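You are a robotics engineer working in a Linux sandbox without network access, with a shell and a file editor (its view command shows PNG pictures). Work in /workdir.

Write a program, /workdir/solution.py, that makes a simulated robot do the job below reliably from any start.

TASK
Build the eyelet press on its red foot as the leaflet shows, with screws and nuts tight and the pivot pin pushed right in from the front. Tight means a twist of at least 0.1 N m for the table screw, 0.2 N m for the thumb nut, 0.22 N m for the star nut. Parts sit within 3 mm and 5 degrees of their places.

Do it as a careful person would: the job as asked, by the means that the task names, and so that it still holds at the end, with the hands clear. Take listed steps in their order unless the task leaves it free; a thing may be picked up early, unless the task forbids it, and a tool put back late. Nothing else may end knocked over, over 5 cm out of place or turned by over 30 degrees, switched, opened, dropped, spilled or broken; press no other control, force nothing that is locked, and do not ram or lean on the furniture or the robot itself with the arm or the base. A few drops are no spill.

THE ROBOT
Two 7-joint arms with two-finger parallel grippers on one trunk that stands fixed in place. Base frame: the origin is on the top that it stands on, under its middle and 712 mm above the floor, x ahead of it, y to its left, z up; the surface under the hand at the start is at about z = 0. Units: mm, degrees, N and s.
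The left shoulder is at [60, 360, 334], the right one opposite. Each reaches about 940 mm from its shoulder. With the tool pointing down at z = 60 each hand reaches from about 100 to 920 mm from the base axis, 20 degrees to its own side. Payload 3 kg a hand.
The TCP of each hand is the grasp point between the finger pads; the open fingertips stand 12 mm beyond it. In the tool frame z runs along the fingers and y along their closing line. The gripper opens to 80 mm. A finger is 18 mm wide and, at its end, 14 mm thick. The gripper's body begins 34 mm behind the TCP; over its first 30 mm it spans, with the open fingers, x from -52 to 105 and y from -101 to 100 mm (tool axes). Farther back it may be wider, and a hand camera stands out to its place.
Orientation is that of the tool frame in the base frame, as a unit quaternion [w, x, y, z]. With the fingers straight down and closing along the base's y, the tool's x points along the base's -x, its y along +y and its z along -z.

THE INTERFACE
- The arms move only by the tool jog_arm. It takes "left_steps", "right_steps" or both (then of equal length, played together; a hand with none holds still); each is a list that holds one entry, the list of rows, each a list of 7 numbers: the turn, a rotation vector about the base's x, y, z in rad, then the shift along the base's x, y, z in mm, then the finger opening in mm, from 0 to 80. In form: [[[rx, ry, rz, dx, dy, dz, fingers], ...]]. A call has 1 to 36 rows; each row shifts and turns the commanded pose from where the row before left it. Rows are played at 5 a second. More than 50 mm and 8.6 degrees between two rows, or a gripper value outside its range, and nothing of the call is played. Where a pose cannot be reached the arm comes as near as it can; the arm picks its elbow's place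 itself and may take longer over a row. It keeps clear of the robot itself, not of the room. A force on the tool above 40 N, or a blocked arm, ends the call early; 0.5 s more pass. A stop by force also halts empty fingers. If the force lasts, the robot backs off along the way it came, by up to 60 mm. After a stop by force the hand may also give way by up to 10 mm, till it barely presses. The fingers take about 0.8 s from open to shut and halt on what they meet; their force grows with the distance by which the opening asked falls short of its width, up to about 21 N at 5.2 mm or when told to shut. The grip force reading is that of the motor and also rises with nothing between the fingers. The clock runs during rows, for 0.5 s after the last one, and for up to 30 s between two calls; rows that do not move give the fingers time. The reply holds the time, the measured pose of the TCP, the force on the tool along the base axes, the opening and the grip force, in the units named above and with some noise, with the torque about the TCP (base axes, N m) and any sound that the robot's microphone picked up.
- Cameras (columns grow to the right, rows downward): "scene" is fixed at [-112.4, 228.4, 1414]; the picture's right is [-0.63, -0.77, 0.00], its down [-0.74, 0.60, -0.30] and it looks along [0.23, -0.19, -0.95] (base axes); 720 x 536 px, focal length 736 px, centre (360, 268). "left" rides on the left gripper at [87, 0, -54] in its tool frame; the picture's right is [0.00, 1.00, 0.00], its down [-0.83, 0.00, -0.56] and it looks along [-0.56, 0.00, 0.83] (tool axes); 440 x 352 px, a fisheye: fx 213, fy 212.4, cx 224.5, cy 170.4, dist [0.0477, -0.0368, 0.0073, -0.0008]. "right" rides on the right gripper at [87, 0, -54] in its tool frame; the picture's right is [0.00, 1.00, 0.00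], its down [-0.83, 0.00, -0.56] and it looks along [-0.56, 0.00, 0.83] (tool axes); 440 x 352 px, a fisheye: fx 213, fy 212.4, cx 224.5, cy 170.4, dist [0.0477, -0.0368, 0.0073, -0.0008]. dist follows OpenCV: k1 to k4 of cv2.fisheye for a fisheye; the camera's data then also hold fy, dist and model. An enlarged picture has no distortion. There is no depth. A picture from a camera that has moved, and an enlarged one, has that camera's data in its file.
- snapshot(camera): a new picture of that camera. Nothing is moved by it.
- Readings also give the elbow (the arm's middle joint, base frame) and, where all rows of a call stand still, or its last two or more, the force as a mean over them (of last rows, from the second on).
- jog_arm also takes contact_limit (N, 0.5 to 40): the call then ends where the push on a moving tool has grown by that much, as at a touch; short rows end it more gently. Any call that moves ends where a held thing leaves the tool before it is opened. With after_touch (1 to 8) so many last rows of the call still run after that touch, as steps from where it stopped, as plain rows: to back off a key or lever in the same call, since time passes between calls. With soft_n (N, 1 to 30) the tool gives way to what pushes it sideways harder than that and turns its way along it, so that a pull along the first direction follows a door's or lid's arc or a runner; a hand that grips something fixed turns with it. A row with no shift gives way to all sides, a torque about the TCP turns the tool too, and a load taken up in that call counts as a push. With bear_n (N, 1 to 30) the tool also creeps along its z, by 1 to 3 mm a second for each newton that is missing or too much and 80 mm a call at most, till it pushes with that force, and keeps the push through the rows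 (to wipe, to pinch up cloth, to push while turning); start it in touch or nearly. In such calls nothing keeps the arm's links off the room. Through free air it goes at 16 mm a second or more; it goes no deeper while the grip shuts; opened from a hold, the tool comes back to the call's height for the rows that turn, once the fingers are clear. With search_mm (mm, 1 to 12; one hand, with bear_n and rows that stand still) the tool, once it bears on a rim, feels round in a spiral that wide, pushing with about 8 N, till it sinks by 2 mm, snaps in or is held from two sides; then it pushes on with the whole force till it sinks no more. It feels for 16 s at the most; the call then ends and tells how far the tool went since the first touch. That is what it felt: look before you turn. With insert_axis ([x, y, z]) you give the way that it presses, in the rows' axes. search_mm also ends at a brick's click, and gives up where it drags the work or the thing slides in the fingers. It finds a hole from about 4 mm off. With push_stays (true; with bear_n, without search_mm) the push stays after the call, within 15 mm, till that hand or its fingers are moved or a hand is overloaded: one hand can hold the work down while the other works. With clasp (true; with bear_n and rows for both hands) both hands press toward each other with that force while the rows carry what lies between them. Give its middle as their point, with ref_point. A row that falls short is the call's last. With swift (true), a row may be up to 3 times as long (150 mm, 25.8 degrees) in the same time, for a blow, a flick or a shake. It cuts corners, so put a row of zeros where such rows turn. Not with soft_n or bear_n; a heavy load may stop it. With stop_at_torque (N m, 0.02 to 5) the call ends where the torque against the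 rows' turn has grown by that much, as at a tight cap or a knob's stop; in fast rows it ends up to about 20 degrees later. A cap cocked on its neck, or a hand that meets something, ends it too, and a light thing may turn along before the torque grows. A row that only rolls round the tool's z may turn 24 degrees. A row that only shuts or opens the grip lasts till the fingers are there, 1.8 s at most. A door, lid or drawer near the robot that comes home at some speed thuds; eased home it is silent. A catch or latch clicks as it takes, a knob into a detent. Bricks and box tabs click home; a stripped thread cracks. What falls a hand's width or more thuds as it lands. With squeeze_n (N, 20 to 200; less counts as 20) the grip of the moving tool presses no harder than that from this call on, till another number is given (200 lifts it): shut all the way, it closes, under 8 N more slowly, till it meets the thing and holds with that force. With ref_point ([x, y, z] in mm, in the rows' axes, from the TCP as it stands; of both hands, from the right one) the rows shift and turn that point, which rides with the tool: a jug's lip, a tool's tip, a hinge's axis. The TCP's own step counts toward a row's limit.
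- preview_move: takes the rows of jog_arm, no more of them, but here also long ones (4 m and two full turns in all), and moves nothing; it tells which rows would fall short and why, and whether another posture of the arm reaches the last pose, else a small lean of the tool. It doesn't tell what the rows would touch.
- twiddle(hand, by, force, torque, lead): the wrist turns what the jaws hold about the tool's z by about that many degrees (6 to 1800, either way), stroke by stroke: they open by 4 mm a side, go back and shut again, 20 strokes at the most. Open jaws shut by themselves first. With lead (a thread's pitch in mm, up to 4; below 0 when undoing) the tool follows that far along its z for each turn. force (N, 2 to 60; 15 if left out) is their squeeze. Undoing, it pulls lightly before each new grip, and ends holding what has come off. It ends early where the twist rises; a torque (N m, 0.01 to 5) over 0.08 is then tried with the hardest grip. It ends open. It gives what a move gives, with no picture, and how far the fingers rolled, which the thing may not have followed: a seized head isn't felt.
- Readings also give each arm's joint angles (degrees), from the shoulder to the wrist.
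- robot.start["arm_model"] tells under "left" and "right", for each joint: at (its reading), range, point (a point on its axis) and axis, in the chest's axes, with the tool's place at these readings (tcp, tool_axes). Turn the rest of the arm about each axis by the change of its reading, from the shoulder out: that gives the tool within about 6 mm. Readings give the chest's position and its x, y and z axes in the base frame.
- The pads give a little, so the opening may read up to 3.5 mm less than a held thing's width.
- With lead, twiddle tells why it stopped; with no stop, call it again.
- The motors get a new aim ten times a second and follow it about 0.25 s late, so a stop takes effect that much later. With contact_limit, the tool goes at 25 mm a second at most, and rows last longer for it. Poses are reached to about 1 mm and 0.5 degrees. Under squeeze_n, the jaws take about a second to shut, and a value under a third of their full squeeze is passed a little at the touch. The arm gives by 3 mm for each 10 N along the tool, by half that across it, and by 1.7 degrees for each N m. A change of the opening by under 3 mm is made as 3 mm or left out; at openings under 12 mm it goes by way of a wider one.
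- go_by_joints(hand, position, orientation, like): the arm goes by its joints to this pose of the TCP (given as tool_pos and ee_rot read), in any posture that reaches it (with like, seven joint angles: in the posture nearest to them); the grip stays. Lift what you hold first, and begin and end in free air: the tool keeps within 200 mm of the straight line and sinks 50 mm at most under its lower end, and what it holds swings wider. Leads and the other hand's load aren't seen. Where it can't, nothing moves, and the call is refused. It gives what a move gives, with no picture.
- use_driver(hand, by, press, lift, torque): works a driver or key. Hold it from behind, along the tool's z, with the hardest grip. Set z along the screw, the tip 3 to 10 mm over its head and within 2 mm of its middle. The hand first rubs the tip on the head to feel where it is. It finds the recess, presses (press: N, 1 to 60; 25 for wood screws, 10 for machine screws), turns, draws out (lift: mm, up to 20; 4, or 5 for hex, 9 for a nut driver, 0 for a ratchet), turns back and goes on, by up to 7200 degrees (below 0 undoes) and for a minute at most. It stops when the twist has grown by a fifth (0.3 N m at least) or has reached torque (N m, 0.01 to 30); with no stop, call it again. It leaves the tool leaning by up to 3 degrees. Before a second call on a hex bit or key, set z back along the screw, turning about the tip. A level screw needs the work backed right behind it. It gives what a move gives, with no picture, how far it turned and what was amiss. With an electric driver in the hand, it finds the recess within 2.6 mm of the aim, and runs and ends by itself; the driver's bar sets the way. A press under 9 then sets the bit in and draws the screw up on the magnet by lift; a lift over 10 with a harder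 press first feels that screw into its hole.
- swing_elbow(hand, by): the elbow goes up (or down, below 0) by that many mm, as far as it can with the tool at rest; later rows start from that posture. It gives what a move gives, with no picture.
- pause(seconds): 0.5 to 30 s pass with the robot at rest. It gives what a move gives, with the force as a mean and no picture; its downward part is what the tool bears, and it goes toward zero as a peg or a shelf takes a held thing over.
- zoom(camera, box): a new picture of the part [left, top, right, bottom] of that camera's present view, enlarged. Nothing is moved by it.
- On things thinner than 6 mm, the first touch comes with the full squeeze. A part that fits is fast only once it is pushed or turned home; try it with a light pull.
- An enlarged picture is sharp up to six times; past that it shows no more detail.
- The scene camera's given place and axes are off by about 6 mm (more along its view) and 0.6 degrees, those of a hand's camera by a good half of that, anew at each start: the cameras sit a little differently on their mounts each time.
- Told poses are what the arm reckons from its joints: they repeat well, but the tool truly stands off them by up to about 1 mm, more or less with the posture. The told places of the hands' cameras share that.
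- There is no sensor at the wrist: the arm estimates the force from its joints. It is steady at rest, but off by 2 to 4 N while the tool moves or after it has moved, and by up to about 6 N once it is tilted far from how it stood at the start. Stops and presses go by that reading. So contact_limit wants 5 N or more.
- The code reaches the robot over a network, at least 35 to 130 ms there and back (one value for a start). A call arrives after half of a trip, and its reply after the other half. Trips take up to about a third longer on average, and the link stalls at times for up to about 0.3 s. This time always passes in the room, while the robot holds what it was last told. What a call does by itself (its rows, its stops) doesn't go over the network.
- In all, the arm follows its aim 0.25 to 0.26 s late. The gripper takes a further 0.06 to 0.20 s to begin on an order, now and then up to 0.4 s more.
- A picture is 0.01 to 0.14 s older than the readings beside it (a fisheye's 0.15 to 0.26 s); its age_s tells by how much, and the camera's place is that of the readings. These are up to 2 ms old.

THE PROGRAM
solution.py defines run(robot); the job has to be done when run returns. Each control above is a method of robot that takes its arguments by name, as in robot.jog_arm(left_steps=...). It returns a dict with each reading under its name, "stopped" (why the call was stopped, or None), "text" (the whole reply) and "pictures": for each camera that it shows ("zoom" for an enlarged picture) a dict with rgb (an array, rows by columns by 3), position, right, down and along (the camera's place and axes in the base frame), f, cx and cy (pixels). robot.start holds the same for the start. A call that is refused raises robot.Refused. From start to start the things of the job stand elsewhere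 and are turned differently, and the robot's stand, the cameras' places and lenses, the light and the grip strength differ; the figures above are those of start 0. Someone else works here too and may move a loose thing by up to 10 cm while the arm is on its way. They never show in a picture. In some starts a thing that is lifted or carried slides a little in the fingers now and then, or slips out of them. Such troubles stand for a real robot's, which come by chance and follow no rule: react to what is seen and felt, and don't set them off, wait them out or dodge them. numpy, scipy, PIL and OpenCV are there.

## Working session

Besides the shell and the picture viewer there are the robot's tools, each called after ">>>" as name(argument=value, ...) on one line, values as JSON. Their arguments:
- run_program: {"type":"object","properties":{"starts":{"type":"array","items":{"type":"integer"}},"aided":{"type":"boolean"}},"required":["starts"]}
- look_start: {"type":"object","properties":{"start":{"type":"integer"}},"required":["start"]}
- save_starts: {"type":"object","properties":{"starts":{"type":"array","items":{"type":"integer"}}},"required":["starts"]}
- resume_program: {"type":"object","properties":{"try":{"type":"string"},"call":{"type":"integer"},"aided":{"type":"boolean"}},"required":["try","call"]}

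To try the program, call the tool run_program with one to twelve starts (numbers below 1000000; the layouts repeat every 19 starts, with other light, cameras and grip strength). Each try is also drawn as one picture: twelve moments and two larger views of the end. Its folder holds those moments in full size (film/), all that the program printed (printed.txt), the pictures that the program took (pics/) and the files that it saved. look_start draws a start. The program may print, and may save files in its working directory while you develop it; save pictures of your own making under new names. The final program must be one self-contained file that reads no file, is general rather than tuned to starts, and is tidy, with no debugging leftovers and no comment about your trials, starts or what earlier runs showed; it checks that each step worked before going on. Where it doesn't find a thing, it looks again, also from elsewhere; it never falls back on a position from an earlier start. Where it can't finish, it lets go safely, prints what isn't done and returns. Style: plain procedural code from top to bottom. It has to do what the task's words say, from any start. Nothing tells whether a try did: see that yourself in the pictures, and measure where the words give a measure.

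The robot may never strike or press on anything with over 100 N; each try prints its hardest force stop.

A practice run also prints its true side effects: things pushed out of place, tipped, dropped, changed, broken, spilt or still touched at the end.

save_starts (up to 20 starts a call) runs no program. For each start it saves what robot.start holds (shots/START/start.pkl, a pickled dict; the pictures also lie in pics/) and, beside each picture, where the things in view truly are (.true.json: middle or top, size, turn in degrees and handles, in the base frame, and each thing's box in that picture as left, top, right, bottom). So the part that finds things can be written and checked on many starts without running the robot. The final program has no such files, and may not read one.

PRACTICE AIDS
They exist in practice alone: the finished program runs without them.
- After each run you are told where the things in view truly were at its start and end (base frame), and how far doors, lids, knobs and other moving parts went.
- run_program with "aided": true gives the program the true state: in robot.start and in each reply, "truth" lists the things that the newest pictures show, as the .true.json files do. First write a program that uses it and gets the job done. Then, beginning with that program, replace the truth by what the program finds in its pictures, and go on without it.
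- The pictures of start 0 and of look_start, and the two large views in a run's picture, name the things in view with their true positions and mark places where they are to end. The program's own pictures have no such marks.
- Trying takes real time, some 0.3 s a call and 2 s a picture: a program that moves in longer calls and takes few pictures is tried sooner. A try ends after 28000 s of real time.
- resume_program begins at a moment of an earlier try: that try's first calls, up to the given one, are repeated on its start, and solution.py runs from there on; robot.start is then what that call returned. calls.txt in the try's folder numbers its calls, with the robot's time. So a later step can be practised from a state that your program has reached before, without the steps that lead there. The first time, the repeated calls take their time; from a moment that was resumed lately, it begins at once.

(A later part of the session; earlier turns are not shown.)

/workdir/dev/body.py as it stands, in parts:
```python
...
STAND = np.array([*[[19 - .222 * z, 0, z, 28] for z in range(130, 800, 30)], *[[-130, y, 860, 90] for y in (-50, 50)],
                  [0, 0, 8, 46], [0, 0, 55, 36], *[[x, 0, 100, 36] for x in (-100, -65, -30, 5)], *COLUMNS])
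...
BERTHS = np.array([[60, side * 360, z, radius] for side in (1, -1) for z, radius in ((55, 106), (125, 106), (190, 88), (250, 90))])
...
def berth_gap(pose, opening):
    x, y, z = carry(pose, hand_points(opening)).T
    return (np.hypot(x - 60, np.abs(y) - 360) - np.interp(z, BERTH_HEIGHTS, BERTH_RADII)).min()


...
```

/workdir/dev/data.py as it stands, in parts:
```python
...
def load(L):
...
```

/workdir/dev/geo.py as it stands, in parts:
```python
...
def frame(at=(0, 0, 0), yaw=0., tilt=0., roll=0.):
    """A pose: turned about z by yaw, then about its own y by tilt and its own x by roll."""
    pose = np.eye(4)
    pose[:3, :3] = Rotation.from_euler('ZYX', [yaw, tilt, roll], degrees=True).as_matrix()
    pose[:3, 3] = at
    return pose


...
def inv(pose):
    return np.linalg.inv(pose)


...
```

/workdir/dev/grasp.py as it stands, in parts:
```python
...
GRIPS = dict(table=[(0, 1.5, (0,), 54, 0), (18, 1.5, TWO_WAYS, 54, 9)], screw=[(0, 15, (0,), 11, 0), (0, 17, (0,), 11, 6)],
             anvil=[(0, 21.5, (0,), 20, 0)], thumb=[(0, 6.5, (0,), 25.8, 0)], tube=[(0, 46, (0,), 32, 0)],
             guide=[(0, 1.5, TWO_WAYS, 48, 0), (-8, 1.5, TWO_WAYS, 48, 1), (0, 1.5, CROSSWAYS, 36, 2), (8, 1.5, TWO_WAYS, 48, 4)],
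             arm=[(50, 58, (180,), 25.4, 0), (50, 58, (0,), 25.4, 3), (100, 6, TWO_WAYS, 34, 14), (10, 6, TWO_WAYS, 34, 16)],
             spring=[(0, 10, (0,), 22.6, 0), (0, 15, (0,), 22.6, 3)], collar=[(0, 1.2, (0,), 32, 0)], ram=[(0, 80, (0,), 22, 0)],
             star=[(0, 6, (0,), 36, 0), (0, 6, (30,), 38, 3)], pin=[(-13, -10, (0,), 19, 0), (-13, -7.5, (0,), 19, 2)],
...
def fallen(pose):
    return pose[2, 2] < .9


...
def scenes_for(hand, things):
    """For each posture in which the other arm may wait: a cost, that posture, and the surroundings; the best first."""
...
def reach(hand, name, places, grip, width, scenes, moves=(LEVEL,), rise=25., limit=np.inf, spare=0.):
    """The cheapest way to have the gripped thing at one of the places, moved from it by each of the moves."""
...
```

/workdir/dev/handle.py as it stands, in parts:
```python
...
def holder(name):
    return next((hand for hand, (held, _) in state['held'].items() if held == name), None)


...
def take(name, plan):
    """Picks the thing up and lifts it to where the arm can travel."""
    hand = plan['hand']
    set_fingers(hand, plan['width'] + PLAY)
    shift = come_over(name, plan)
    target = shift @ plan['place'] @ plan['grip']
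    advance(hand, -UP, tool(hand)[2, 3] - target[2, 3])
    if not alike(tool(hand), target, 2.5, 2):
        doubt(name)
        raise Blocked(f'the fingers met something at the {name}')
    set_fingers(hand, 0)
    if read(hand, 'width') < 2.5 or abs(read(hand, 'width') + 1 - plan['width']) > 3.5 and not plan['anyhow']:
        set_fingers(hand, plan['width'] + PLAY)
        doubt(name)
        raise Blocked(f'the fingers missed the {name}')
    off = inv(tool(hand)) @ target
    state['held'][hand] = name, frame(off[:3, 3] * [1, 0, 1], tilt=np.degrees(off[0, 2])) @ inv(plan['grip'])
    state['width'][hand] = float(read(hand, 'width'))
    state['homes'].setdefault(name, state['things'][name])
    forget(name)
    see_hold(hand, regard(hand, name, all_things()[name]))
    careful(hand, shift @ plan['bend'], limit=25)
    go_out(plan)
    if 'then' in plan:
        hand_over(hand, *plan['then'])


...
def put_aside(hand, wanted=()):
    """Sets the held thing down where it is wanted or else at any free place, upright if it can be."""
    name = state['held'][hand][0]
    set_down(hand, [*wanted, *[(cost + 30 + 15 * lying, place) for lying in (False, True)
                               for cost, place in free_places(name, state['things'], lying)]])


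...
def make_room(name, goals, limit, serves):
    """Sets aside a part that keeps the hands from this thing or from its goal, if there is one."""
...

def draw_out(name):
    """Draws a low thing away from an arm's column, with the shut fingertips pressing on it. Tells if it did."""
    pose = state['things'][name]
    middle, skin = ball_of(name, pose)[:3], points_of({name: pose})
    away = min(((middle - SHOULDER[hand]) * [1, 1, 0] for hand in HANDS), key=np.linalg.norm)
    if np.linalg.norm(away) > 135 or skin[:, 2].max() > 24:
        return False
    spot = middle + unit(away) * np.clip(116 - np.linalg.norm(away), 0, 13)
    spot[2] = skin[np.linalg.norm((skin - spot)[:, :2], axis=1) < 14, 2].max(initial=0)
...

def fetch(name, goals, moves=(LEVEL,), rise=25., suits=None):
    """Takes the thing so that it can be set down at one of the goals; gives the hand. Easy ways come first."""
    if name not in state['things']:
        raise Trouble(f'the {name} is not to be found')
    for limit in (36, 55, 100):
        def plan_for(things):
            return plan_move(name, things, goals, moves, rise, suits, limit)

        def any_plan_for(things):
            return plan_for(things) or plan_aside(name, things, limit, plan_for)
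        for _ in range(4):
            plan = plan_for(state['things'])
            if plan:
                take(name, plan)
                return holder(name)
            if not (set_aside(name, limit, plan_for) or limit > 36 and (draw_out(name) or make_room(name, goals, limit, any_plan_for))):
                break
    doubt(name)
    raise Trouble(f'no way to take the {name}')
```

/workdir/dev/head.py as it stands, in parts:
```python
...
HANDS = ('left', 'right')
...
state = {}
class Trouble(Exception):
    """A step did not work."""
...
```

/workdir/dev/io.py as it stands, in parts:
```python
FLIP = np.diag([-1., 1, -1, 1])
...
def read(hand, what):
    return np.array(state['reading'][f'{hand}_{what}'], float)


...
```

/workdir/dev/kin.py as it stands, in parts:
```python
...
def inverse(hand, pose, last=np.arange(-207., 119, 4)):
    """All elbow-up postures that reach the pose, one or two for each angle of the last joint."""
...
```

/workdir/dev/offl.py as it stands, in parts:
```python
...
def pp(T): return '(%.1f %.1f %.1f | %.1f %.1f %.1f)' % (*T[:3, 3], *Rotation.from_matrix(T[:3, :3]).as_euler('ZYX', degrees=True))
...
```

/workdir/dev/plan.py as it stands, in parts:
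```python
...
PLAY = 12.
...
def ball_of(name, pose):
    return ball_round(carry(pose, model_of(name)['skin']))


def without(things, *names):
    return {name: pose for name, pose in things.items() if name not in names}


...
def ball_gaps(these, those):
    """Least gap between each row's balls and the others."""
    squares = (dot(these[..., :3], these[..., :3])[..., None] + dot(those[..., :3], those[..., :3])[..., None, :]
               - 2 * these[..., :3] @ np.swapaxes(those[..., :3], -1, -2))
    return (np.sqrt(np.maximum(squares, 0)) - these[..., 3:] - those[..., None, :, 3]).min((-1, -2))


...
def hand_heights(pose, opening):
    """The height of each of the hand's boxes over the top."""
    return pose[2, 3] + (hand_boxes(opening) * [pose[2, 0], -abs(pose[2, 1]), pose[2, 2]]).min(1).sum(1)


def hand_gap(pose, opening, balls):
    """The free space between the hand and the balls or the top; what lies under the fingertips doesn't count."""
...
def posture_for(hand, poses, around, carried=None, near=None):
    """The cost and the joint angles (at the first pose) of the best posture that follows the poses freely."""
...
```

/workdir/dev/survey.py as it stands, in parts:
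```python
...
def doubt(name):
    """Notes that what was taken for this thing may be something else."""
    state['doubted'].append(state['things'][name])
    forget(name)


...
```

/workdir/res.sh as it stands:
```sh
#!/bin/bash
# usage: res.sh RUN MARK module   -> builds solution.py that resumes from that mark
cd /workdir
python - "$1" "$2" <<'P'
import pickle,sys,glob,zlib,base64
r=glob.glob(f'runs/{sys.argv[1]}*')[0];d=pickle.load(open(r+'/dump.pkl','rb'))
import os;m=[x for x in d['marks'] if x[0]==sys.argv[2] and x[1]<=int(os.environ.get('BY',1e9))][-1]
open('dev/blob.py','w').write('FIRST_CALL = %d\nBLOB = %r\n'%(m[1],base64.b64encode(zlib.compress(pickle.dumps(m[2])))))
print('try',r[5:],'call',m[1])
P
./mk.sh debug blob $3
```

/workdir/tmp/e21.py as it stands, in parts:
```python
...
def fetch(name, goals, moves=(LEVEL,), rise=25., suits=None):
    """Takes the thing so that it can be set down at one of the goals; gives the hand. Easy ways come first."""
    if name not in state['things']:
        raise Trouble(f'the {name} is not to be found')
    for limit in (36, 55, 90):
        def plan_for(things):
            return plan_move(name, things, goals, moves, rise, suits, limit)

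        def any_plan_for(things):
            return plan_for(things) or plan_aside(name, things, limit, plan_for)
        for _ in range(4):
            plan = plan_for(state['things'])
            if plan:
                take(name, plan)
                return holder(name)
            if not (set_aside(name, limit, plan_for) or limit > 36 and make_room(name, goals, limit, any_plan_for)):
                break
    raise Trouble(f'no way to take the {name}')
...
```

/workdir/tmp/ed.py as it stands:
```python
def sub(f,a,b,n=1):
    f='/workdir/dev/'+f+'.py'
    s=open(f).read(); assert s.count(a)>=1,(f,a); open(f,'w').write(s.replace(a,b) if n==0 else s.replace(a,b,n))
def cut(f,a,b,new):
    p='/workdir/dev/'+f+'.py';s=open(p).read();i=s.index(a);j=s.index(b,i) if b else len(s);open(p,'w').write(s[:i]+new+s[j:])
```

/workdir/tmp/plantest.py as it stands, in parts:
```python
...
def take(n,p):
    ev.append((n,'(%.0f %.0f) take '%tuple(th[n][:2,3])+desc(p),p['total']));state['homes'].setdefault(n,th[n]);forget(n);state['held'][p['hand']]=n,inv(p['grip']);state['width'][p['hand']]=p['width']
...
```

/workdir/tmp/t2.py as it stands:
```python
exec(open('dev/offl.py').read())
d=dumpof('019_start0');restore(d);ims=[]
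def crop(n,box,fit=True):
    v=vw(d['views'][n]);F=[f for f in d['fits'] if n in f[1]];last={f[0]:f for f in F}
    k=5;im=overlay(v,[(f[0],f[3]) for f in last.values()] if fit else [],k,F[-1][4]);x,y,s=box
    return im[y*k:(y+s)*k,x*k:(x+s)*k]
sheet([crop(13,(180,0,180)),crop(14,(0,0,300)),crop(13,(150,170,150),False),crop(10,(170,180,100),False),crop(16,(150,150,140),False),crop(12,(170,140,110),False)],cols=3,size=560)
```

```bash
cd /workdir && ls runs | tail -8; cat f.sh; cat dev/debug.py; ./f.sh 057_start73 DRAW 2 25 200 | head -80
```

```text
050_start103
051_start103
052_start103
053_start103
054_start103
055_start103
056_start73
057_start73
#!/bin/bash
# usage: f.sh RUN_startN regex before after [width]
grep -n -B${3:-3} -A${4:-0} -m${M:-99} -E "$2" /workdir/runs/$1/log.txt | sed -E 's/\[\[0 \([^]]*\)\]( \[[^]]*\])*\]/<goals>/; s/ +/ /g; s/\[ /[/g; s/ cpu 0\.[0-9]$//; s/; the commanded pose.*//; s/the force on the tool changed by as much as was asked/contact/; s/<function [^>]*>//g; s/-0\.0?([] )])/0\1/g; s/ 0\.0?([] )])/ 0\1/g' | cut -c1-${5:-220}


# ---- development only ----
import pickle, time, functools, traceback, warnings; warnings.simplefilter("ignore")
np.set_printoptions(precision=2, suppress=True, linewidth=170)
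LOG = open('log.txt', 'w'); VIEWS = []; T0 = time.time(); CALLS = [0]
def log(*a): print('[%d %.0fs]' % (CALLS[0], state.get('reading', {}).get('clock', 0)), *a, file=LOG, flush=True)
def pp(T): return '(%.1f %.1f %.1f | %.1f %.1f %.1f)' % (*T[:3, 3], *Rotation.from_matrix(T[:3, :3]).as_euler('ZYX', degrees=True))
def short(a):
    if isinstance(a, np.ndarray): return pp(a) if a.shape == (4, 4) else str(a) if a.size < 9 else '<arr>'
    if isinstance(a, (list, tuple)): return '[' + ' '.join(short(x) for x in a) + ']' if len(a) < 9 else '<%d>' % len(a)
    if isinstance(a, dict) and 'grip' in a: return '<%s tilt %.0f cost %.0f %.0f wait %.0f at %s top %s>' % (a['hand'], np.degrees(np.arcsin(a['grip'][2, 0])), a['cost'], a.get('total', 0), a['wait'][0], pp(a['place'] @ a['grip'] @ FLIP), a['top'][:3, 3].round())
    if isinstance(a, dict): return '<view>' if 'tone' in a else '{' + ' '.join(f'{k}={short(v)}' for k, v in a.items()) + '}' if len(a) < 9 and 'tree' not in a else '<dict>'
    return '%.2f' % a if isinstance(a, float) else str(a)
def traced(*names):
    for n in names:
        def wrap(f):
            @functools.wraps(f)
            def g(*a, **k):
                t = time.process_time()
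                try: r = f(*a, **k)
                except Exception as e: log(f.__name__, *map(short, a), 'RAISED', repr(e)); raise
                log(f.__name__, *map(short, a), short(k) if k else '', '->', short(r), 'cpu %.1f' % (time.process_time() - t)); return r
            return g
        globals()[n] = wrap(globals()[n])
_ask, _make_view, _look = ask, make_view, look
def ask(control, **k):
    if state['reading'].get('clock', 0) > globals().get('CLOCK_CAP', 4700): raise SystemError('time cap')
    try: r = _ask(control, **k)
    except state['robot'].Refused as e: log('REFUSED', control, str(e)[:200], k.get('hand'), np.round(k.get('like', 0)), *[read(h, 'joint angles').round() for h in HANDS]); raise
    CALLS[0] += 1
    extra = [l for l in r['text'].split('\n') if l and not l.startswith(('left_', 'right_', 'chest', 'clock', 'stops so far', 'head pan', 'left joints allow', 'right joints allow', 'hardest press of base'))]
    if control != 'zoom' and control != 'snapshot' and (extra or r.get('stopped')): log('  >', control, ' / '.join(extra)[:400])
    if 'robot' in ' '.join(extra) or 'at its end' in ' '.join(extra): log('JOINTS', 'left' if 'left_steps' in k else 'right', *[read(h, 'joint angles').tolist() for h in HANDS])
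    return r
def make_view(camera, picture): return dict(_make_view(camera, picture), rgb=picture['rgb'])
def look(*a):
    v = _look(*a)
    if v:
        v['n'] = len(VIEWS); w = {k: x for k, x in v.items() if k not in ('tone', 'rgb')}
        VIEWS.append(dict(w, jpg=cv2.imencode('.webp', v['rgb'], [cv2.IMWRITE_WEBP_QUALITY, 97])[1], call=CALLS[0]))
    return v
def snapshot_state():
    s = {k: v for k, v in state.items() if k not in ('robot', 'reading', 'lens', 'rated')}
    s['lens'] = {c: {k: v for k, v in l.items() if k != 'rgb'} | dict(shape=l['rgb'].shape) for c, l in state['lens'].items()}
    return pickle.loads(pickle.dumps(s))
MARKS = []
def mark(tag): MARKS.append((tag, CALLS[0], snapshot_state())); log('MARK', tag)
def finish():
    mark('end'); pickle.dump(dict(views=VIEWS, marks=MARKS, fits=FITS), open('dump.pkl', 'wb'))
    log('real %.0f cpu %.0f' % (time.time() - T0, time.process_time()))

_settle = settle
QUIET = [0]
def settle(name, pose, views, spread, *a, **k):
    r = _settle(name, pose, views, spread, *a, **k)
    if not QUIET[0]:
        d = difference(pose, r[0]); R = k['about'][:3, :3] if k.get('about') is not None else np.eye(3)
        log('   fit', name, [v.get('n') for v in views], 'hold' if k.get('about') is not None else '', 'd', d[3:] @ R, np.degrees(d[:3] @ R), 'score %.2f sight %.2f' % r[1:])
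        FITS.append((name, [v.get('n') for v in views], pose, r[0], k.get('things') or all_things(), CALLS[0]))
    return r
FITS = []
_candidates = candidates
def candidates(*a, **k):
    QUIET[0] += 1
    try: r = _candidates(*a, **k)
    finally: QUIET[0] -= 1
    for n in dict.fromkeys(x[1] for x in r):
        R = [x for x in r if x[1] == n]
        log('   found', n, pp(R[0][2]), ' '.join('%.2f' % x[0] for x in R))
    return r
def resume(robot, blob):
    import base64, zlib
    CALLS[0] = FIRST_CALL
    state.update(pickle.loads(zlib.decompress(base64.b64decode(blob))), robot=robot, reading=dict(robot.start))
    state.setdefault('doubted', [])
    for l in state['lens'].values(): l['rgb'] = np.zeros(l['shape'], np.uint8)
_search = search
def search(name, views):
    mark('search ' + name)
    _search(name, views)
    log('RESULT', name, name in state['things'] and (pp(state['things'][name]), ball_of(name, state['things'][name])[:3]))
_examine = examine
def examine(name, place, hints):
    n = len(VIEWS); QUIET[0] += 1
    try: r = _examine(name, place, hints)
    finally: QUIET[0] -= 1
    r = sorted(r, key=first, reverse=True)
    log('EXAMINE', name, ball_of(name, place)[:3], 'views', n, len(VIEWS) - 1, *['%.2f %s' % (s, pp(p)) for s, p in r[:2]])
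    if r: FITS.append((name, list(range(n, len(VIEWS))), place, r[0][1], all_things(), CALLS[0]))
    return r

traced('plan_move', 'take', 'bring', 'aim', 'push_home', 'set_down', 'make_room', 'hand_over', 'refresh')
3-[135 95s] plan_move collar <dict> <24> [(0.0 0 0.0 | 0 0.0 0)] 25.50  55 -> None cpu 1.0
4-[135 95s] plan_move collar <dict> <32> {limit=55 anyhow=False} -> None cpu 1.3
5:[135 95s] DRAW <left tilt 55 cost 28 0 wait -45 at (86.3 477.8 22.3 | 77.4 55.0 0) top [122. 513. 307.]>
6-[142 112s] fit collar [0] d [0.06 0.17 0 ] [0. 0 0.] score 0.59 sight 1.00
7-[146 128s] fit collar [1] d [-0.89 0.6 0.01] [0. 0 0] score 0.69 sight 1.00
8-[151 136s] > jog_arm stopped in row 15 (left hand): contact
9-[158 163s] MARK search collar
10-[169 182s] found collar (86.8 477.6 -0.6 | 0 0 0) 0.17
11-[169 182s] EXAMINE collar [92.7 518.21 4.01] views 2 4 0.29 (87.4 476.3 9.6 | 0 -1.1 2.3) 0.14 (87.3 477.9 0 | 0 0 0)
12-[183 206s] found collar (325.5 15.1 25.3 | 0 0 0) 0.06 0.05 0.03 0.00 0.00
13-[183 206s] found collar (377.1 47.0 0 | 0 0 0) 0.15 0.01 0.01
14-[183 206s] found collar (313.6 22.5 18.1 | 0 0 0) 0.06 0.03 0.02 0.00
15-[183 206s] found collar (300.8 8.8 19.8 | 0 0 0) 0.03 0.03 0.00 0.00
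16-[183 206s] EXAMINE collar [332.81 47.73 106. ] views 5 7 0.15 (331.6 46.5 102.0 | -90.0 0 0) 0.15 (332.9 48.1 116.0 | -90.0 0 0)
17-[183 206s] RESULT collar ('(87.4 476.3 9.6 | 64.0 -2.6 0)', array([87.35, 476.1 , 13.57]))
18-[183 206s] plan_move collar <dict> <24> [(0.0 0 0.0 | 0 0.0 0)] 25.50  55 -> None
19-[183 206s] plan_move collar <dict> <32> {limit=55 anyhow=False} -> None cpu 1.8
20-[183 206s] plan_move collar <dict> <32> {limit=55 anyhow=True} -> None cpu 1.8
21:[183 206s] DRAW <left tilt 58 cost 11 0 wait -45 at (88.4 480.6 32.4 | 76.7 55.0 0) top [122. 624. 161.]>
22-[190 228s] fit collar [8] d [-2.99 -3.52 0.01] [0. 0 0] score 0.43 sight 1.00
23-[193 237s] fit collar [9] d [-1.67 -3.85 0 ] [0. 0 0] score 0.35 sight 1.00
24-[202 264s] MARK search collar
25-[213 283s] found collar (86.6 476.7 0.9 | 0 0 0) 0.16
26-[213 283s] EXAMINE collar [94.63 515.86 13.58] views 10 12 0.65 (81.4 467.7 0.2 | 0.1 0.2 0.6) 0.19 (87.0 475.0 0 | 0 0 0)
27-[213 283s] RESULT collar ('(81.4 467.7 0.2 | 110.1 -0.7 0)', array([81.4 , 467.62, 4.18]))
28-[213 283s] plan_move collar <dict> <24> [(0.0 0 0.0 | 0 0.0 0)] 25.50  55 -> None cpu 1.0
29-[213 283s] plan_move collar <dict> <32> {limit=55 anyhow=False} -> None cpu 1.3
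30-[213 283s] plan_move collar <dict> <32> {limit=55 anyhow=True} -> None cpu 1.8
31:[213 283s] DRAW <left tilt 56 cost 27 0 wait -45 at (83.5 478.4 22.6 | 78.8 55.0 0) top [119. 514. 308.]>
32-[218 298s] fit collar [13] d [2.55 -0.85 0 ] [0 0 0.] score 0.59 sight 1.00
33-[222 313s] fit collar [14] d [-0.9 0.57 0 ] [0. 0 0] score 0.66 sight 1.00
34-[230 325s] > jog_arm stopped in row 15 (left hand): contact
35-[237 352s] MARK search collar
36-[248 371s] found collar (86.7 478.0 -0.6 | 0 0 0) 0.22
37-[248 371s] EXAMINE collar [92.77 516.37 4.18] views 15 17 0.21 (86.8 478.3 0 | -0.1 0 0) 0.16 (86.2 476.1 0.9 | 0.2 1.2 2.9)
38-[260 394s] found collar (361.2 27.3 23.8 | 0 0 0) 0.07 0.06 0.02 0.02 0.00 0.00
39-[260 394s] found collar (377.4 47.8 1.1 | 0 0 0) 0.11 0.03 0.00
40-[260 394s] found collar (325.5 12.1 18.8 | 0 0 0) 0.05 0.03 0.01 0.00
41-[260 394s] found collar (323.7 10.3 19.7 | 0 0 0) 0.04 0.03 0.02 0.00
42-[260 394s] EXAMINE collar [332.81 47.73 106. ] views 18 20 0.19 (334.3 47.3 109.0 | -90.0 0 0) 0.14 (333.0 47.7 116.0 | -90.0 0 0)
43-[260 394s] RESULT collar False
44-[261 401s] MARK end
45-[261 401s] real 185 cpu 36
```

```bash
cd /workdir && cat dev/survey.py
```

```text
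LOOSE = ['tray', 'driver', 'table', 'anvil', 'guide', 'thumb', 'tube', 'arm', 'spring', 'collar', 'star', 'lever']
TRAY_PLACES = dict(screw1=frame((-73.2, 52, 8)), screw2=frame((-30, 52, 8)), ram=frame((72.1, 52, 8)), pin=frame((69.75, -56, 20)))
CELLS = [np.array([x, y, 0.]) for x in (110, 330, 550) for y in range(-770, 700, 220)]
HIGH = 425.


def begin(robot):
    state.update(robot=robot, reading=dict(robot.start), lens={}, mount={}, whites={}, things={}, placed=[], homes={},
                 trail={}, held={}, width={}, opening=dict(left=80., right=80.), plans={}, tried=None, failed=[], doubted=[],
                 done=set(), surveys=0, chance=np.random.default_rng(0))
    for camera in (*HANDS, 'scene'):
        picture = ask('snapshot', camera=camera)['pictures'][camera]
        place = inv(tool(camera) if camera in HANDS else np.eye(4)) @ camera_pose(picture)
        state['lens'][camera], state['mount'][camera], state['whites'][camera] = dict(picture, place=place), np.eye(4), []
    for hand in HANDS:
        glide(hand, raised(tool(hand), 520 - tool(hand)[2, 3]))


def visit(hand, pose, floor=100.):
    """Takes the tool to a pose in free air, if it can get there."""
    around = surroundings(state['things'], other_arm(hand), floor)
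    joints = posture_for(hand, [pose], around, carried_balls(hand), read(hand, 'joint angles'))[1]
    if joints is None or joint_room(joints) < 8 or clearance(hand, joints[None], around, carried_balls(hand))[0] < 15:
        return False
    try:
        travel(hand, joints, floor)
    except Blocked:
        return False
    jog(hand, [STILL] * 2)
    return True


def park(hand, floor=100.):
    options = rests(hand)
    if np.abs(options - read(hand, 'joint angles')).max(1).min() > 12:
        travel(hand, options[0], floor)


def overview(camera):
    """Pictures of the top from where the camera is: close ones for the parts and wide ones for the tall things."""
    eye = ((tool(camera) if camera in HANDS else np.eye(4)) @ state['lens'][camera]['place'])[:3, 3]
    close = [look(camera, cell, 185) for cell in CELLS if np.linalg.norm((cell - eye)[:2]) < .8 * eye[2]]
    wide = [look(camera, (480, y, 130), 400) for y in (-150, 300)]
    return [view for view in close if view], [view for view in wide if view]


def survey():
    """Pictures of the whole top from high above, each time from other places."""
    floor = 100. if 'fan' in state['things'] and 'leaflet' in state['things'] else HIGH
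    taken, (x, aside, tilt) = [], ((340, 0, 20), (250, -90, 12), (430, 90, 28))[state['surveys'] % 3]
    state['surveys'] += 1
    for hand in HANDS:
        park(hand, floor)
    taken.append(overview('scene'))
    for hand, places in (('left', (290, 20)), ('right', (-190, -480))):
        for y in places:
            if visit(hand, frame((x, y + aside, 520), 0, tilt) @ FLIP, floor):
                taken.append(overview(hand))
        park(hand, floor)
    return sum((close for close, _ in taken), []), sum((wide for _, wide in taken), [])


def calibrate(camera, views, loose):
    """Fits the camera's mount, and within the given looseness the foot's place, to pictures of the foot."""
    foot, mount, sightings = state['things']['foot'], state['mount'][camera], []
    for view in views:
        middle = dict(view, aim=carry(foot, (50, 0, 0)))
        guesses = suggest(middle, 36, [('foot', LEVEL, yaw_of(foot) + np.array([-2, 0, 2]))], 1.5)
        if guesses:
            pose, score, _ = settle('foot', max(guesses, key=lambda guess: guess[0])[2], [view], (4, 6, .6, 3), (12, 8, 5, 3))
            if score > .3:
                sightings.append((screened(view, 'foot', pose, all_things()), inv(eye_of(view)) @ pose))
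    if len(sightings) < .6 * len(views) or not sightings:
        return False
    views = [view for view, _ in sightings]
    spread = np.r_[6, 6, 8, .6, .6, .6, loose, loose, loose / 3]

    def placed(x):
        return [inv(view['told'] @ mount @ nudge(x[:6])) @ foot @ nudge([x[6], x[7], 0, 0, 0, x[8]]) for view in views]

    def misses(x):
        marks = [[0, -40, 20], [0, 40, 20], [117, 0, 20], [117, 0, 100]]
        return np.r_[np.ravel([carry(a, marks) - carry(b, marks) for a, (_, b) in zip(placed(x), sightings)]), x / spread]
    x = least_squares(misses, np.zeros(9), loss='soft_l1').x
    x += fit(MODELS['foot'], views, lambda more: placed(x + more), spread / 2, (8, 5, 4, 3, 2, 2))
    state['mount'][camera], state['things']['foot'] = mount @ nudge(x[:6]), foot @ nudge([x[6], x[7], 0, 0, 0, x[8]])
    return True


def calibrate_hand(hand):
    park(OTHER[hand])
    views, foot = [], state['things']['foot']
    for turn, height in ((0, 170), (90, 250), (180, 170), (270, 250)):
        for more, higher in ((0, 0), (30, 0), (-30, 0), (0, 90), (45, 90), (-45, 90)):
            if visit(hand, foot @ frame((40, -10, height + higher), turn + more) @ FLIP):
                views += [look(hand, carry(foot, (x, 0, 20)), 75) for x in (0, 100)]
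                break
    views = [view for view in views if view]
    if len(views) < 4 or not calibrate(hand, views, 8):
        raise Trouble(f'the {hand} camera could not be set by the foot')


def find_standing(names, views):
    """Finds things that stand the right way up; the tray brings the small parts that are kept in it."""
    things = state['things']
    missing = find(names, views, 120)
    for name in names:
        if name not in [*missing, *LYING]:
            things[name][2, 3] = 0 if name == 'tray' else level_at(things[name][:3, 3], without(things, name))
    if 'tray' in names and 'tray' in things:
        things.update({name: things['tray'] @ place for name, place in without(TRAY_PLACES, *state['homes']).items()})
    return missing


def take_stock(_):
    """Finds everything on the top and sets the cameras by the foot."""
    close, wide, missing, things = [], [], ['foot', 'leaflet', 'fan'], state['things']
    for _ in range(3):
        if missing:
            more_close, more_wide = survey()
            close, wide = close + more_close, wide + more_wide
            missing = (find([name for name in missing if name == 'foot'], more_close, 120, slack=7)
                       + find([name for name in missing if name != 'foot'], wide, 330, step=6, slack=7))
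    if missing:
        raise Trouble('not found: ' + ', '.join(missing))
    things['foot'][2, 3] = 0
    for hand in HANDS:
        calibrate_hand(hand)
    if not calibrate('scene', best_views(things['foot'], [view for view in close if view['camera'] == 'scene'], 'foot'), .01):
        close = [view for view in close if view['camera'] != 'scene']
    for name, yaws in (('leaflet', [0]), ('fan', range(-10, 11, 5))):
        guesses = [things[name] @ frame((-35, 0, 0), yaw) @ frame((35, 0, 0)) for yaw in yaws]
        fits = [settle(name, guess, wide, (10, .1, .01, 3), (8, 5, 3, 2), 1.5) for guess in guesses]
        things[name] = max(fits, key=lambda row: row[1])[0]
    missing = find_standing(LOOSE, close)
    for _ in range(2):
        missing = missing and find_standing(missing, survey()[0])
    state['first seen'] = dict(things)


def close_views(name, pose, count=2, margin=15):
    """Pictures of a thing's place from several sides, taken by a free hand from as near as it gets."""
    views, middle = [], ball_of(name, pose)[:3]
    hands = sorted(set(HANDS) - set(state['held']), key=lambda hand: np.linalg.norm(SHOULDER[hand] - middle))
    offsets = [(0, 0, 140), (0, 0, 220), *[(*side, 160) for side in disc(200, sides=6)], *[(*side, 260) for side in disc(340, sides=8)]]
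    for offset, hand, yaw in product(offsets, hands, (0, 120, 240, 60, 180, 300)):
        if len(views) < count:
            park(OTHER[hand])
            if visit(hand, frame(middle + offset, yaw) @ FLIP):
                views += regard(hand, name, pose, margin)
    return views


def ways_to_rest(name, level=0):
    """Rows of the name, a pose in which the thing may rest on this level, and the yaws in which it is looked for."""
    rows = UPRIGHT[kind(name)][:1]
    for tilt, roll in FALLEN.get(kind(name), ()):
        step = 360 if tilt == 180 and kind(name) in AXES else 4 if ball_of(name, LEVEL)[3] > 40 else 10
        rows.append((grounded(name, frame(tilt=tilt, roll=roll)), range(0, 360, step)))
    return [(name, raised(pose, level), yaws) for pose, yaws in rows]


def levelled(name, pose):
    """The pose of a round thing, spun about its axis so that the fingers would close on it along a level line."""
    axis = AXES.get(kind(name))
    spins = [pose] if axis is None else [pose @ nudge([0, 0, 0, *angle * np.eye(3)[axis]]) for angle in range(360)]
    return max(spins, key=lambda spun: spun[2, 0 if axis == 2 else 2])


def examine(name, place, hints):
    """Searches round a place from near by, for the thing resting in any way or leaning. Gives rows of a score and a pose."""
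    views, things, rows = close_views(name, place, 3, 40), all_things(), []
    middle = ball_of(name, place)[:3]
    poses = [pose for pose in [place, *hints] if np.linalg.norm((ball_of(name, pose)[:3] - middle)[:2]) < 50]
    levels = {level_at(middle + [*shift, 0], things) for shift in [(0, 0), *disc(30, sides=4), *disc(70, sides=8)]}
    if 'arm' in state['placed'] and max(levels) > 15:
        levels.add(seat_of('spring')[2, 3])
    for level in levels:
        poses += [raised(pose, level - lowest(name, pose)) for _, _, pose in candidates(ways_to_rest(name, level), views, 45, 1.5, 0, 6)
                  if level_at(ball_of(name, pose)[:3], things) < level + 1]
    for pose in poses if views else ():
        for less, spread in ((0, (2, .3, .01, 3)), (.05, (4, 8, 10, 6))):
            seen, score, sight = settle(name, pose, views, spread, things=things)
            if lowest(name, seen) > min(8, lowest(name, pose)) - 1.5 and not overlap(name, seen, without(things, 'foot', *state['placed'])):
                rows.append((score * min(1, sight) - less, raised(seen, max(0, -lowest(name, seen)))))
    return rows


def hints_for(name):
    """Poses in which a lost thing may be: where it was last, in its seat, or standing or leaning in a hole of the tray."""
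    hints = state['trail'].get(name, [])[:3]
    if name in SEATS and SEATS[name][0] in ['foot', *state['placed']]:
        hints += [raised(seat_of(name), height) for height in np.arange(0, SEATS[name][2] + 4, 7)]
    for other, place in TRAY_PLACES.items():
        if kind(other) == kind(name) and 'tray' in state['things']:
            leans = [frame((0, 0, 5), yaw, 25) for yaw in range(0, 360, 45) if kind(name) == 'screw']
            hints += [state['things']['tray'] @ place @ lean for lean in [LEVEL, *leans]]
    return hints


def search(name, views):
    """Finds a lost thing, however it lies: the views suggest places, and a hand looks at these from near by."""
    hints = hints_for(name)
    likely = [(score - (np.linalg.norm((pose - hints[0])[:2, 3]) / 3000 if name in state['trail'] else 0), pose)
              for score, _, pose in candidates(ways_to_rest(name), views, 120, count=10)]
    places = [pose for score, pose in sorted(likely, key=first, reverse=True) if score > .1]
    rows, been = [(.27, None)], []
    for place in [*places[:2], *hints, *places[2:]]:
        middle = ball_of(name, place)[:2]
        if max(rows, key=first)[0] < .42 and len(been) < 7 and all(np.linalg.norm(middle - other) > 30 for other in been):
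            been.append(middle)
            rows += [(score - .07 * min(2, sum(alike(pose, other, 8, 181) for other in state['doubted'])), pose)
                     for score, pose in examine(name, place, hints)]
    pose = max(rows, key=first)[1]
    if pose is not None:
        state['things'][name] = levelled(name, pose)


def forget(name):
    """Notes that a thing is no longer where it was."""
    state['trail'].setdefault(name, []).insert(0, state['things'].pop(name))


def doubt(name):
    """Notes that what was taken for this thing may be something else."""
    state['doubted'].append(state['things'][name])
    forget(name)


def refresh():
    """Looks over the whole top again, and searches for the things that are not where they were noted."""
    views, things = survey()[0], state['things']
    for name in LOOSE:
        seen = name in things and name not in state['placed'] and best_views(things[name], views, name)
        if seen:
            _, score, sight = settle(name, things[name], seen, (1, .1, .01, 1), slack=1.5)
            if sight > .5 and score < .75 * SURE.get(name, .4):
                forget(name)
    if 'tray' not in things:
        find_standing(['tray'], views)
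    for name in ['driver', *SEATS]:
        if name not in all_things():
            search(name, views)
```

```bash
cd /workdir && cp -r dev dev_old10 && cat tmp/ed.py tmp/plantest.py dev/offl.py && python - <<'P'
import sys; sys.path.insert(0,'tmp')
from ed import *
cut('handle','def draw_out(name):','def fetch(name','''def scoop(name):
    """Gets a round thing away from an arm's column, and tells if it did.

    The hand comes down wide open and off centre, so that its camera clears the column; the fingers sweep the thing to their middle.
    """
    pose, plans = state['things'][name], []
    if name not in ('collar', 'star', 'thumb') or fallen(pose) or ball_gaps(ball_of(name, pose)[None], BERTHS) > 30:
        return False
    places = [(0, pose @ frame(yaw=yaw)) for yaw in range(0, 360, 3)]
    centred, aside = frame((5.5, 0, GRIPS[name][0][1] + 16), 0, 53) @ FLIP, 37 - GRIPS[name][-1][3] / 2
    for hand, side in product(HANDS, (1, -1)):
        plan = reach(hand, name, places, frame((0, side * aside, 0)) @ centred, 80 - PLAY, scenes_for(hand, without(state['things'], name)))
        plans += [dict(plan, anyhow=True, centred=centred)] if plan else []
    if plans:
        take(name, min(plans, key=lambda plan: plan['cost']))
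        put_aside(holder(name))
    return bool(plans)


''')
sub('handle',"limit > 36 and (draw_out(name) or make_room(name, goals, limit, any_plan_for))):","limit > 36 and make_room(name, goals, limit, any_plan_for)):")
sub('handle',"""                break
    doubt(name)
    raise Trouble(f'no way to take""","""                break
    if scoop(name):
        return fetch(name, goals, moves, rise, suits)
    doubt(name)
    raise Trouble(f'no way to take""")
sub('handle',"tilt=np.degrees(off[0, 2])) @ inv(plan['grip'])","tilt=np.degrees(off[0, 2])) @ inv(plan.get('centred', plan['grip']))")
P
./res.sh 041_start73 "take_stock parts" e17
```

```text
def sub(f,a,b,n=1):
    f='/workdir/dev/'+f+'.py'
    s=open(f).read(); assert s.count(a)>=1,(f,a); open(f,'w').write(s.replace(a,b) if n==0 else s.replace(a,b,n))
def cut(f,a,b,new):
    p='/workdir/dev/'+f+'.py';s=open(p).read();i=s.index(a);j=s.index(b,i) if b else len(s);open(p,'w').write(s[:i]+new+s[j:])
exec(open('dev/offl.py').read())
import os
LAY=pickle.load(open('tmp/layouts.pkl','rb'))
colgap=berth_gap
def _x(T,op):
    local=(COLUMNS[:,:3]-T[:3,3])@T[:3,:3];local[:,1]=abs(local[:,1])
    return min((np.linalg.norm(np.maximum(np.maximum(lo-local,local-hi),0),axis=1)-COLUMNS[:,3]).min() for lo,hi in hand_boxes(op))
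def desc(p):
    g=p['grip'];c=colgap(p['place']@g,p['width']+PLAY)
    return '%s%d:%.0f'%(p['hand'][0],round(np.degrees(np.arcsin(g[2,0]))),p.get('total',p['cost']))+('~' if abs((p['top']-p['bend'])[:2,3]).max()>1 else '')+('^' if p['corners'] else '')+(' col%.0f'%c if c<15 else '')
def take(n,p):
    ev.append((n,'(%.0f %.0f) take '%tuple(th[n][:2,3])+desc(p),p['total']));state['homes'].setdefault(n,th[n]);forget(n);state['held'][p['hand']]=n,inv(p['grip']);state['width'][p['hand']]=p['width']
def set_down(h,goals):
    n,hold=state['held'][h];p=reach(h,n,goals,inv(hold),state['width'][h],scenes_for(h,th),spare=2)
    if not p: raise NoWay('no set down '+n)
    del state['held'][h];th[n]=p['place'];ev.append((n,'down (%.0f %.0f):%.0f'%(*p['place'][:2,3],p['cost']),p['cost']))
def slide(n,p):
    a=th[n][:2,3].copy();th[n]=frame(p['place'][:3,0]*p['length'])@th[n];ev.append((n,'(%.0f %.0f) SLIDE %s to (%.0f %.0f)'%(*a,desc(p),*th[n][:2,3]),99))
for arg in sys.argv[1:]:
    L,*only=arg.split(':');L=int(L)
    state.clear();state.update(things=dict(LAY[L]),held={},width={},homes={},trail={},placed=[],reading={h+'_joint angles':[-45,-30,0,115,0,95,0] for h in HANDS},failed=[],doubted=[]);th=state['things'];t=time.time();row=[]
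    state['first seen']=dict(th)
    for act,n in STEPS[1:]:
        ev=[];t1=time.time()
        try:
            if only and n not in only and not(n=='screw1' and act is drive and 'driver' in only): pass
            elif act is mount:
                base,seat,entry=SEATS[n];moves=MOVES.get(n,[LEVEL])
                fetch(n,equals(n,seat_of(n)),moves,25 if n=='pin' else max(25,entry+6)-moves[0][2,3],upright if n in NUTS else firm);state['held'].clear()
            elif act is clear_ground: act(n)
            elif act is drive and n=='screw1': fetch('driver',[],suits=leaves_rear_free)
            elif act is put_back: act(n)
        except Trouble as e: ev.append((n,'FAIL '+str(e),99));state['held'].clear()
        if act is mount: th[n]=seat_of(n);state['placed'].append(n)
        if len(ev)>1 or ev and (ev[0][2]>30 or 'col' in ev[0][1] or '^' in ev[0][1]): row.append(', '.join(a+' '+b for a,b,_ in ev)+(' [%.0fs]'%(time.time()-t1) if time.time()-t1>40 else ''))
    print(L,'%.0fs'%(time.time()-t),' | '.join(row),flush=True)
# offline: loads all final modules; restore(run, mark) sets state from a dump
import pickle,time,sys,glob,os
for f in 'head geo kin mod parts fit see body io plan find survey grasp handle drive job'.split():
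    if os.path.exists(f'/workdir/dev/{f}.py'): exec(compile(open(f'/workdir/dev/{f}.py').read(),f+'.py','exec'))
np.set_printoptions(precision=2,suppress=True,linewidth=170)
def pp(T): return '(%.1f %.1f %.1f | %.1f %.1f %.1f)' % (*T[:3, 3], *Rotation.from_matrix(T[:3, :3]).as_euler('ZYX', degrees=True))
def dumpof(run): return pickle.load(open(glob.glob(f'/workdir/runs/{run}*/dump.pkl')[-1] if '_' not in str(run) else f'/workdir/runs/{run}/dump.pkl','rb'))
def restore(d,mark=-1):
    m=d['marks'][mark] if isinstance(mark,int) else [x for x in d['marks'] if x[0]==mark][-1]
    state.clear();state.update(pickle.loads(pickle.dumps(m[2])));state.setdefault('reading',{});state.setdefault('whites',dict(left=[],right=[],scene=[]))
def vw(w):
    rgb=cv2.imdecode(w['jpg'],1);t=w['told']
    v=make_view(w['camera'],dict(rgb=rgb,position=t[:3,3],right=t[:3,0],down=t[:3,1],along=t[:3,2],f=w['f'],cx=w['centre'][0],cy=w['centre'][1]))
    return dict(w,tone=v['tone'],rgb=rgb)
def overlay(v,items=(),k=1,things=None):
    im=cv2.resize((255*(v['rgb']/255.)**.7).astype(np.uint8)[:,:,::-1],None,fx=k,fy=k,interpolation=cv2.INTER_CUBIC)
    for n,T in items:
        w=screened(v,n,T,things if things is not None else dict(items));m=model_of(n);to=inv(eye_of(v))@T
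        for u in project(v,carry(to,m['points'][in_sight(m,w,to,w['blockers'])])): cv2.circle(im,tuple(int(a) for a in (u*k-.5)*16),10,(0,255,0),-1,cv2.LINE_AA,4)
    cv2.putText(im,'%s %s'%(v['camera'],v.get('n')),(im.shape[1]//2-40,14),0,.5,(255,0,255),1)
    return im
def sheet(ims,out='tmp/a.png',cols=4,size=440):
    ims=[cv2.resize(i[:,(i.shape[1]-i.shape[0])//2:][:,:i.shape[0]],(size,size),interpolation=cv2.INTER_AREA) for i in ims]
    while len(ims)%cols: ims.append(ims[0]*0)
    cv2.imwrite(out,np.vstack([np.hstack(ims[i:i+cols]) for i in range(0,len(ims),cols)]))
try 041_start73 call 135
2396 /workdir/solution.py
```

```bash
cd /workdir && sed -i "s/+desc(p),p\['total'\]));/+desc(p),p.get('total',p['cost'])));/; s/=n,inv(p\['grip'\]);state\['width'\]\[p\['hand'\]\]=p\['width'\]/=n,inv(p.get('centred',p['grip']));state['width'][p['hand']]=32 if 'centred' in p else p['width']/" tmp/plantest.py && time python tmp/plantest.py 16:collar 12:star 8:star:guide 0:star 14:collar 5:collar
```

```text
16 171s collar FAIL no way to take the collar [171s]
12 28s star (176 -354) take l55:63~^ col3, star down (300 140):5, star (300 140) take r0:10
8 112s guide (84 234) take r-30:39~ col3, guide down (260 180):1, guide (260 180) take r-15:20 [81s] | star (114 -251) take r55:45~ col10, star down (200 100):3, star (200 100) take r0:10
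0 35s star (186 -352) take r55:45~ col14, star down (160 80):3, star (160 80) take r0:13
14 11s collar (187 334) take r-30:38~^ col4
5 7s collar (160 268) take r-30:21~ col9
real	6m6.044s
user	5m57.922s
sys	0m5.527s
```

```bash
cd /workdir && cat > tmp/sc.py <<'P'
exec(open('dev/offl.py').read())
LAY=pickle.load(open('tmp/layouts.pkl','rb'))
state.clear();state.update(things=dict(LAY[16]),held={},width={},homes={},trail={},placed=[],reading={h+'_joint angles':[-45,-30,0,115,0,95,0] for h in HANDS},failed=[],doubted=[]);th=state['things']
pose=th['collar'];print(pp(pose),np.hypot(pose[0,3]-60,pose[1,3]-360))
for n,T in th.items():
    if np.linalg.norm((T-pose)[:2,3])<250: print(n,pp(T))
scenes=scenes_for('left',without(th,'collar'));around=scenes[0][2]
solids=np.r_[np.c_[around['points'], np.zeros(len(around['points']))], STAND]
for tilt,h,f in((53,17.2,5.5),(53,17.4,5.5),(52,16.6,6),(54,18.4,5.5)):
  centred=frame((f,0,h),0,tilt)@FLIP
  print(tilt,hand_heights(centred,80))
  for side in(1,-1):
    g=frame((0,side*21,0))@centred
    R=sorted(((berth_gap(pose@frame(yaw=y)@g,80),y) for y in range(0,360,3)),reverse=True)[:2]
    for b,y in R:
        T=pose@frame(yaw=y)@g
        print('  ',side,y,'%.1f'%b,'gap %.1f'%hand_gap(T,80,solids),len(inverse('left',T)),len(inverse('right',T)),posture_for('left',[T],around)[0],pp(T@FLIP))
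P
python tmp/sc.py
```

```text
(83.0 468.0 0.0 | -74.0 0.0 0.0) 110.42191811411355
guide (224.0 393.0 0.0 | -141.0 0.0 0.0)
collar (83.0 468.0 0.0 | -74.0 0.0 0.0)
spring (211.0 324.0 0.0 | -15.0 0.0 0.0)
53 [  1.99  13.63  19.65  20.47   2.15  78.91 109.84 105.38 123.57 132.17  42.24]
   1 126 -0.7 gap 2.2 45 0 4.773494318094337 (69.8 485.3 17.2 | 52.0 53.0 -0.0)
   1 123 -1.1 gap 2.2 43 0 4.821466452667382 (70.8 485.9 17.2 | 49.0 53.0 -0.0)
   -1 180 -0.6 gap 2.2 43 0 4.795306883361018 (101.7 479.1 17.2 | 106.0 53.0 -0.0)
   -1 177 -0.9 gap 2.2 43 0 4.755484927294651 (102.2 478.1 17.2 | 103.0 53.0 0.0)
53 [  2.19  13.83  19.85  20.67   2.35  79.11 110.04 105.58 123.77 132.37  42.44]
   1 126 -0.7 gap 2.4 45 0 4.787718404145196 (69.8 485.3 17.4 | 52.0 53.0 -0.0)
   1 123 -1.1 gap 2.4 43 0 4.835879271551121 (70.8 485.9 17.4 | 49.0 53.0 -0.0)
   -1 180 -0.6 gap 2.4 43 0 4.810187667917193 (101.7 479.1 17.4 | 106.0 53.0 -0.0)
   -1 177 -0.9 gap 2.4 43 0 4.7701570191286935 (102.2 478.1 17.4 | 103.0 53.0 0.0)
52 [  1.33  13.25  19.41  20.55   2.71  79.15 109.51 104.64 122.69 131.28  43.49]
   1 123 -1.2 gap 2.7 43 0 5.17091250447502 (71.1 486.3 16.6 | 49.0 52.0 0.0)
   1 126 -1.9 gap 2.7 45 0 5.127110479031123 (70.1 485.7 16.6 | 52.0 52.0 0.0)
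   -1 180 -1.4 gap 2.7 43 0 5.1410721148162954 (101.5 479.6 16.6 | 106.0 52.0 0.0)
   -1 183 -1.7 gap 2.7 42 0 5.196490583032166 (100.9 480.5 16.6 | 109.0 52.0 0.0)
54 [  3.26  14.61  20.49  20.98   2.19  79.25 110.73 106.7  125.01 133.61  41.58]
   1 126 0.5 gap 2.2 45 0 4.422094365841726 (69.8 485.3 18.4 | 52.0 54.0 -0.0)
   1 129 0.4 gap 2.2 45 0 4.388812649201547 (69.0 484.6 18.4 | 55.0 54.0 -0.0)
   -1 177 0.8 gap 2.2 42 0 4.420775498020123 (102.2 478.1 18.4 | 103.0 54.0 0.0)
   -1 174 0.2 gap 2.2 44 0 4.394831981553585 (102.7 477.1 18.4 | 100.0 54.0 -0.0)
```

```bash
cd /workdir && cat dev/e16.py dev/e18.py dev/t2.py dev/step.py
```

```text
def run(robot):
    resume(robot, BLOB)
    import re
    OUT = []
    try:
        name = 'star'; things = state['things']; hand = 'left'
        _, grip, width = [r for r in grips_of(name) if abs(np.degrees(np.arcsin(r[1][2, 0])) - 50) < 1][0]
        place = frame(things[name][:3, 3], 60)
        keep = BERTHS.copy(); BERTHS[:, 3] -= 22
        plan = reach(hand, name, [(0, place)], grip, 44, scenes_for(hand, without(things, name)))
        BERTHS[:] = keep
        go_to_top(plan); set_fingers(hand, 0.); jog(hand, [STILL] * 3)
        C = np.array([60, -360, 0.])
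        def probe(b, z, tilt, dyaw=0):
            out = np.array([np.cos(np.radians(b)), np.sin(np.radians(b)), 0])
            r0, step, txt = 165, 4., []
            for k in range(2):
                T = frame(C + out * r0 + [0, 0, z], b + dyaw + 180 * (tilt < 0)) @ frame(tilt=tilt) @ FLIP
                far = frame(out * 60) @ T
                op = state['opening'][hand]
                rows = [[*difference(tool(hand), far), op], [0, 0, 0, *(-out * 60), op]] + [[0, 0, 0, *(-out * step), op]] * 34
                t = _ask('preview_move', **{hand + '_steps': [[[float(v) for v in r] for r in rows]]})['text']
                t = [l for l in t.split('\n') if 'short' in l or 'would' in l][:1]; t = t[0] if t else ''
                txt.append(t); m = re.search(r'rows? (\d+)', t)
                if not m or int(m[1]) < 3: r0 = None; break
                r0 = r0 - step * (int(m[1]) - 3)
                if k == 0: r0 += 8; step = .5
            print(b, z, tilt, dyaw, r0, (re.findall(r'\(row (.{40})', txt[-1]) or [''])[0])
            OUT.append((b, z, tilt, dyaw, r0, op, txt, read('right', 'joint angles')))
        C[:] = 0
        print(visit(hand, frame((200, 0, 190), 10, 60) @ FLIP), read(hand, 'joint angles'))
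        for z in (10, 25, 40, 60, 75, 90, 105, 120, 135, 150, 200): probe(0, z, 88)
        for b in (-20, 20, 40, 60, 80): probe(b, 100, 88)
        set_fingers(hand, 44.); jog(hand, [STILL] * 3)
        for tilt in (30, 45, 50, 52):
            for dy in (0, 30, 60): probe(0, 17, tilt, dy)
        for dy in (0, 30): probe(0, 42, 50, dy)
    except Exception: log(traceback.format_exc()); print(traceback.format_exc())
    pickle.dump(OUT, open('probe.pkl', 'wb'))
    finish()
def run(robot):
    resume(robot, BLOB)
    try:
        hand = 'right'; q0 = read(hand, 'joint angles'); rng = np.random.default_rng(1)
        around = surroundings(state['things'], other_arm(hand), 60)
        def gj(q, tag):
            a = read(hand, 'joint angles'); P = forward(hand, np.linspace(a, q, 12))[0]
            try:
                r = _ask('go_by_joints', hand=hand, position=P[-1][:3, 3].tolist(), like=q.tolist(), orientation=np.roll(Rotation.from_matrix(P[-1][:3, :3]).as_quat(), 1).tolist())
                print(tag, 'ok     ', q.round(), P[-1][:3, 3].round(), 'off', (read(hand, 'joint angles') - q).round(), r['stopped']); return True
            except robot.Refused as e: print(tag, 'REFUSED', q.round(), P[-1][:3, 3].round(), pp(P[-1] @ FLIP)); return False
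        n = 0
        while n < 36:
            q = q0 + rng.uniform(-1, 1, 7) * [12, 10, 12, 10, 45, 45, 70]
            if joint_room(q) < 8 or clearance(hand, np.linspace(read(hand, 'joint angles'), q, 15), around, carried_balls(hand)).min() < 22: continue
            n += 1
            if gj(q, 'to  '): gj(q0, 'back')
    except Exception: log(traceback.format_exc()); print(traceback.format_exc())
    finish()
_run, _begin = run, begin
def begin(robot):
    if 'BLOB' in globals(): resume(robot, BLOB)
    else: _begin(robot)
    state['done'] |= set(range(len(STEPS))) - set(globals().get('ONLY', range(99)))
def run(robot):
    try:
        _run(robot); print('END', steps_left())
    except Exception: log(traceback.format_exc()); print('FAILED', traceback.format_exc()[-300:])
    finish()
ONLY = list(range(23))
```

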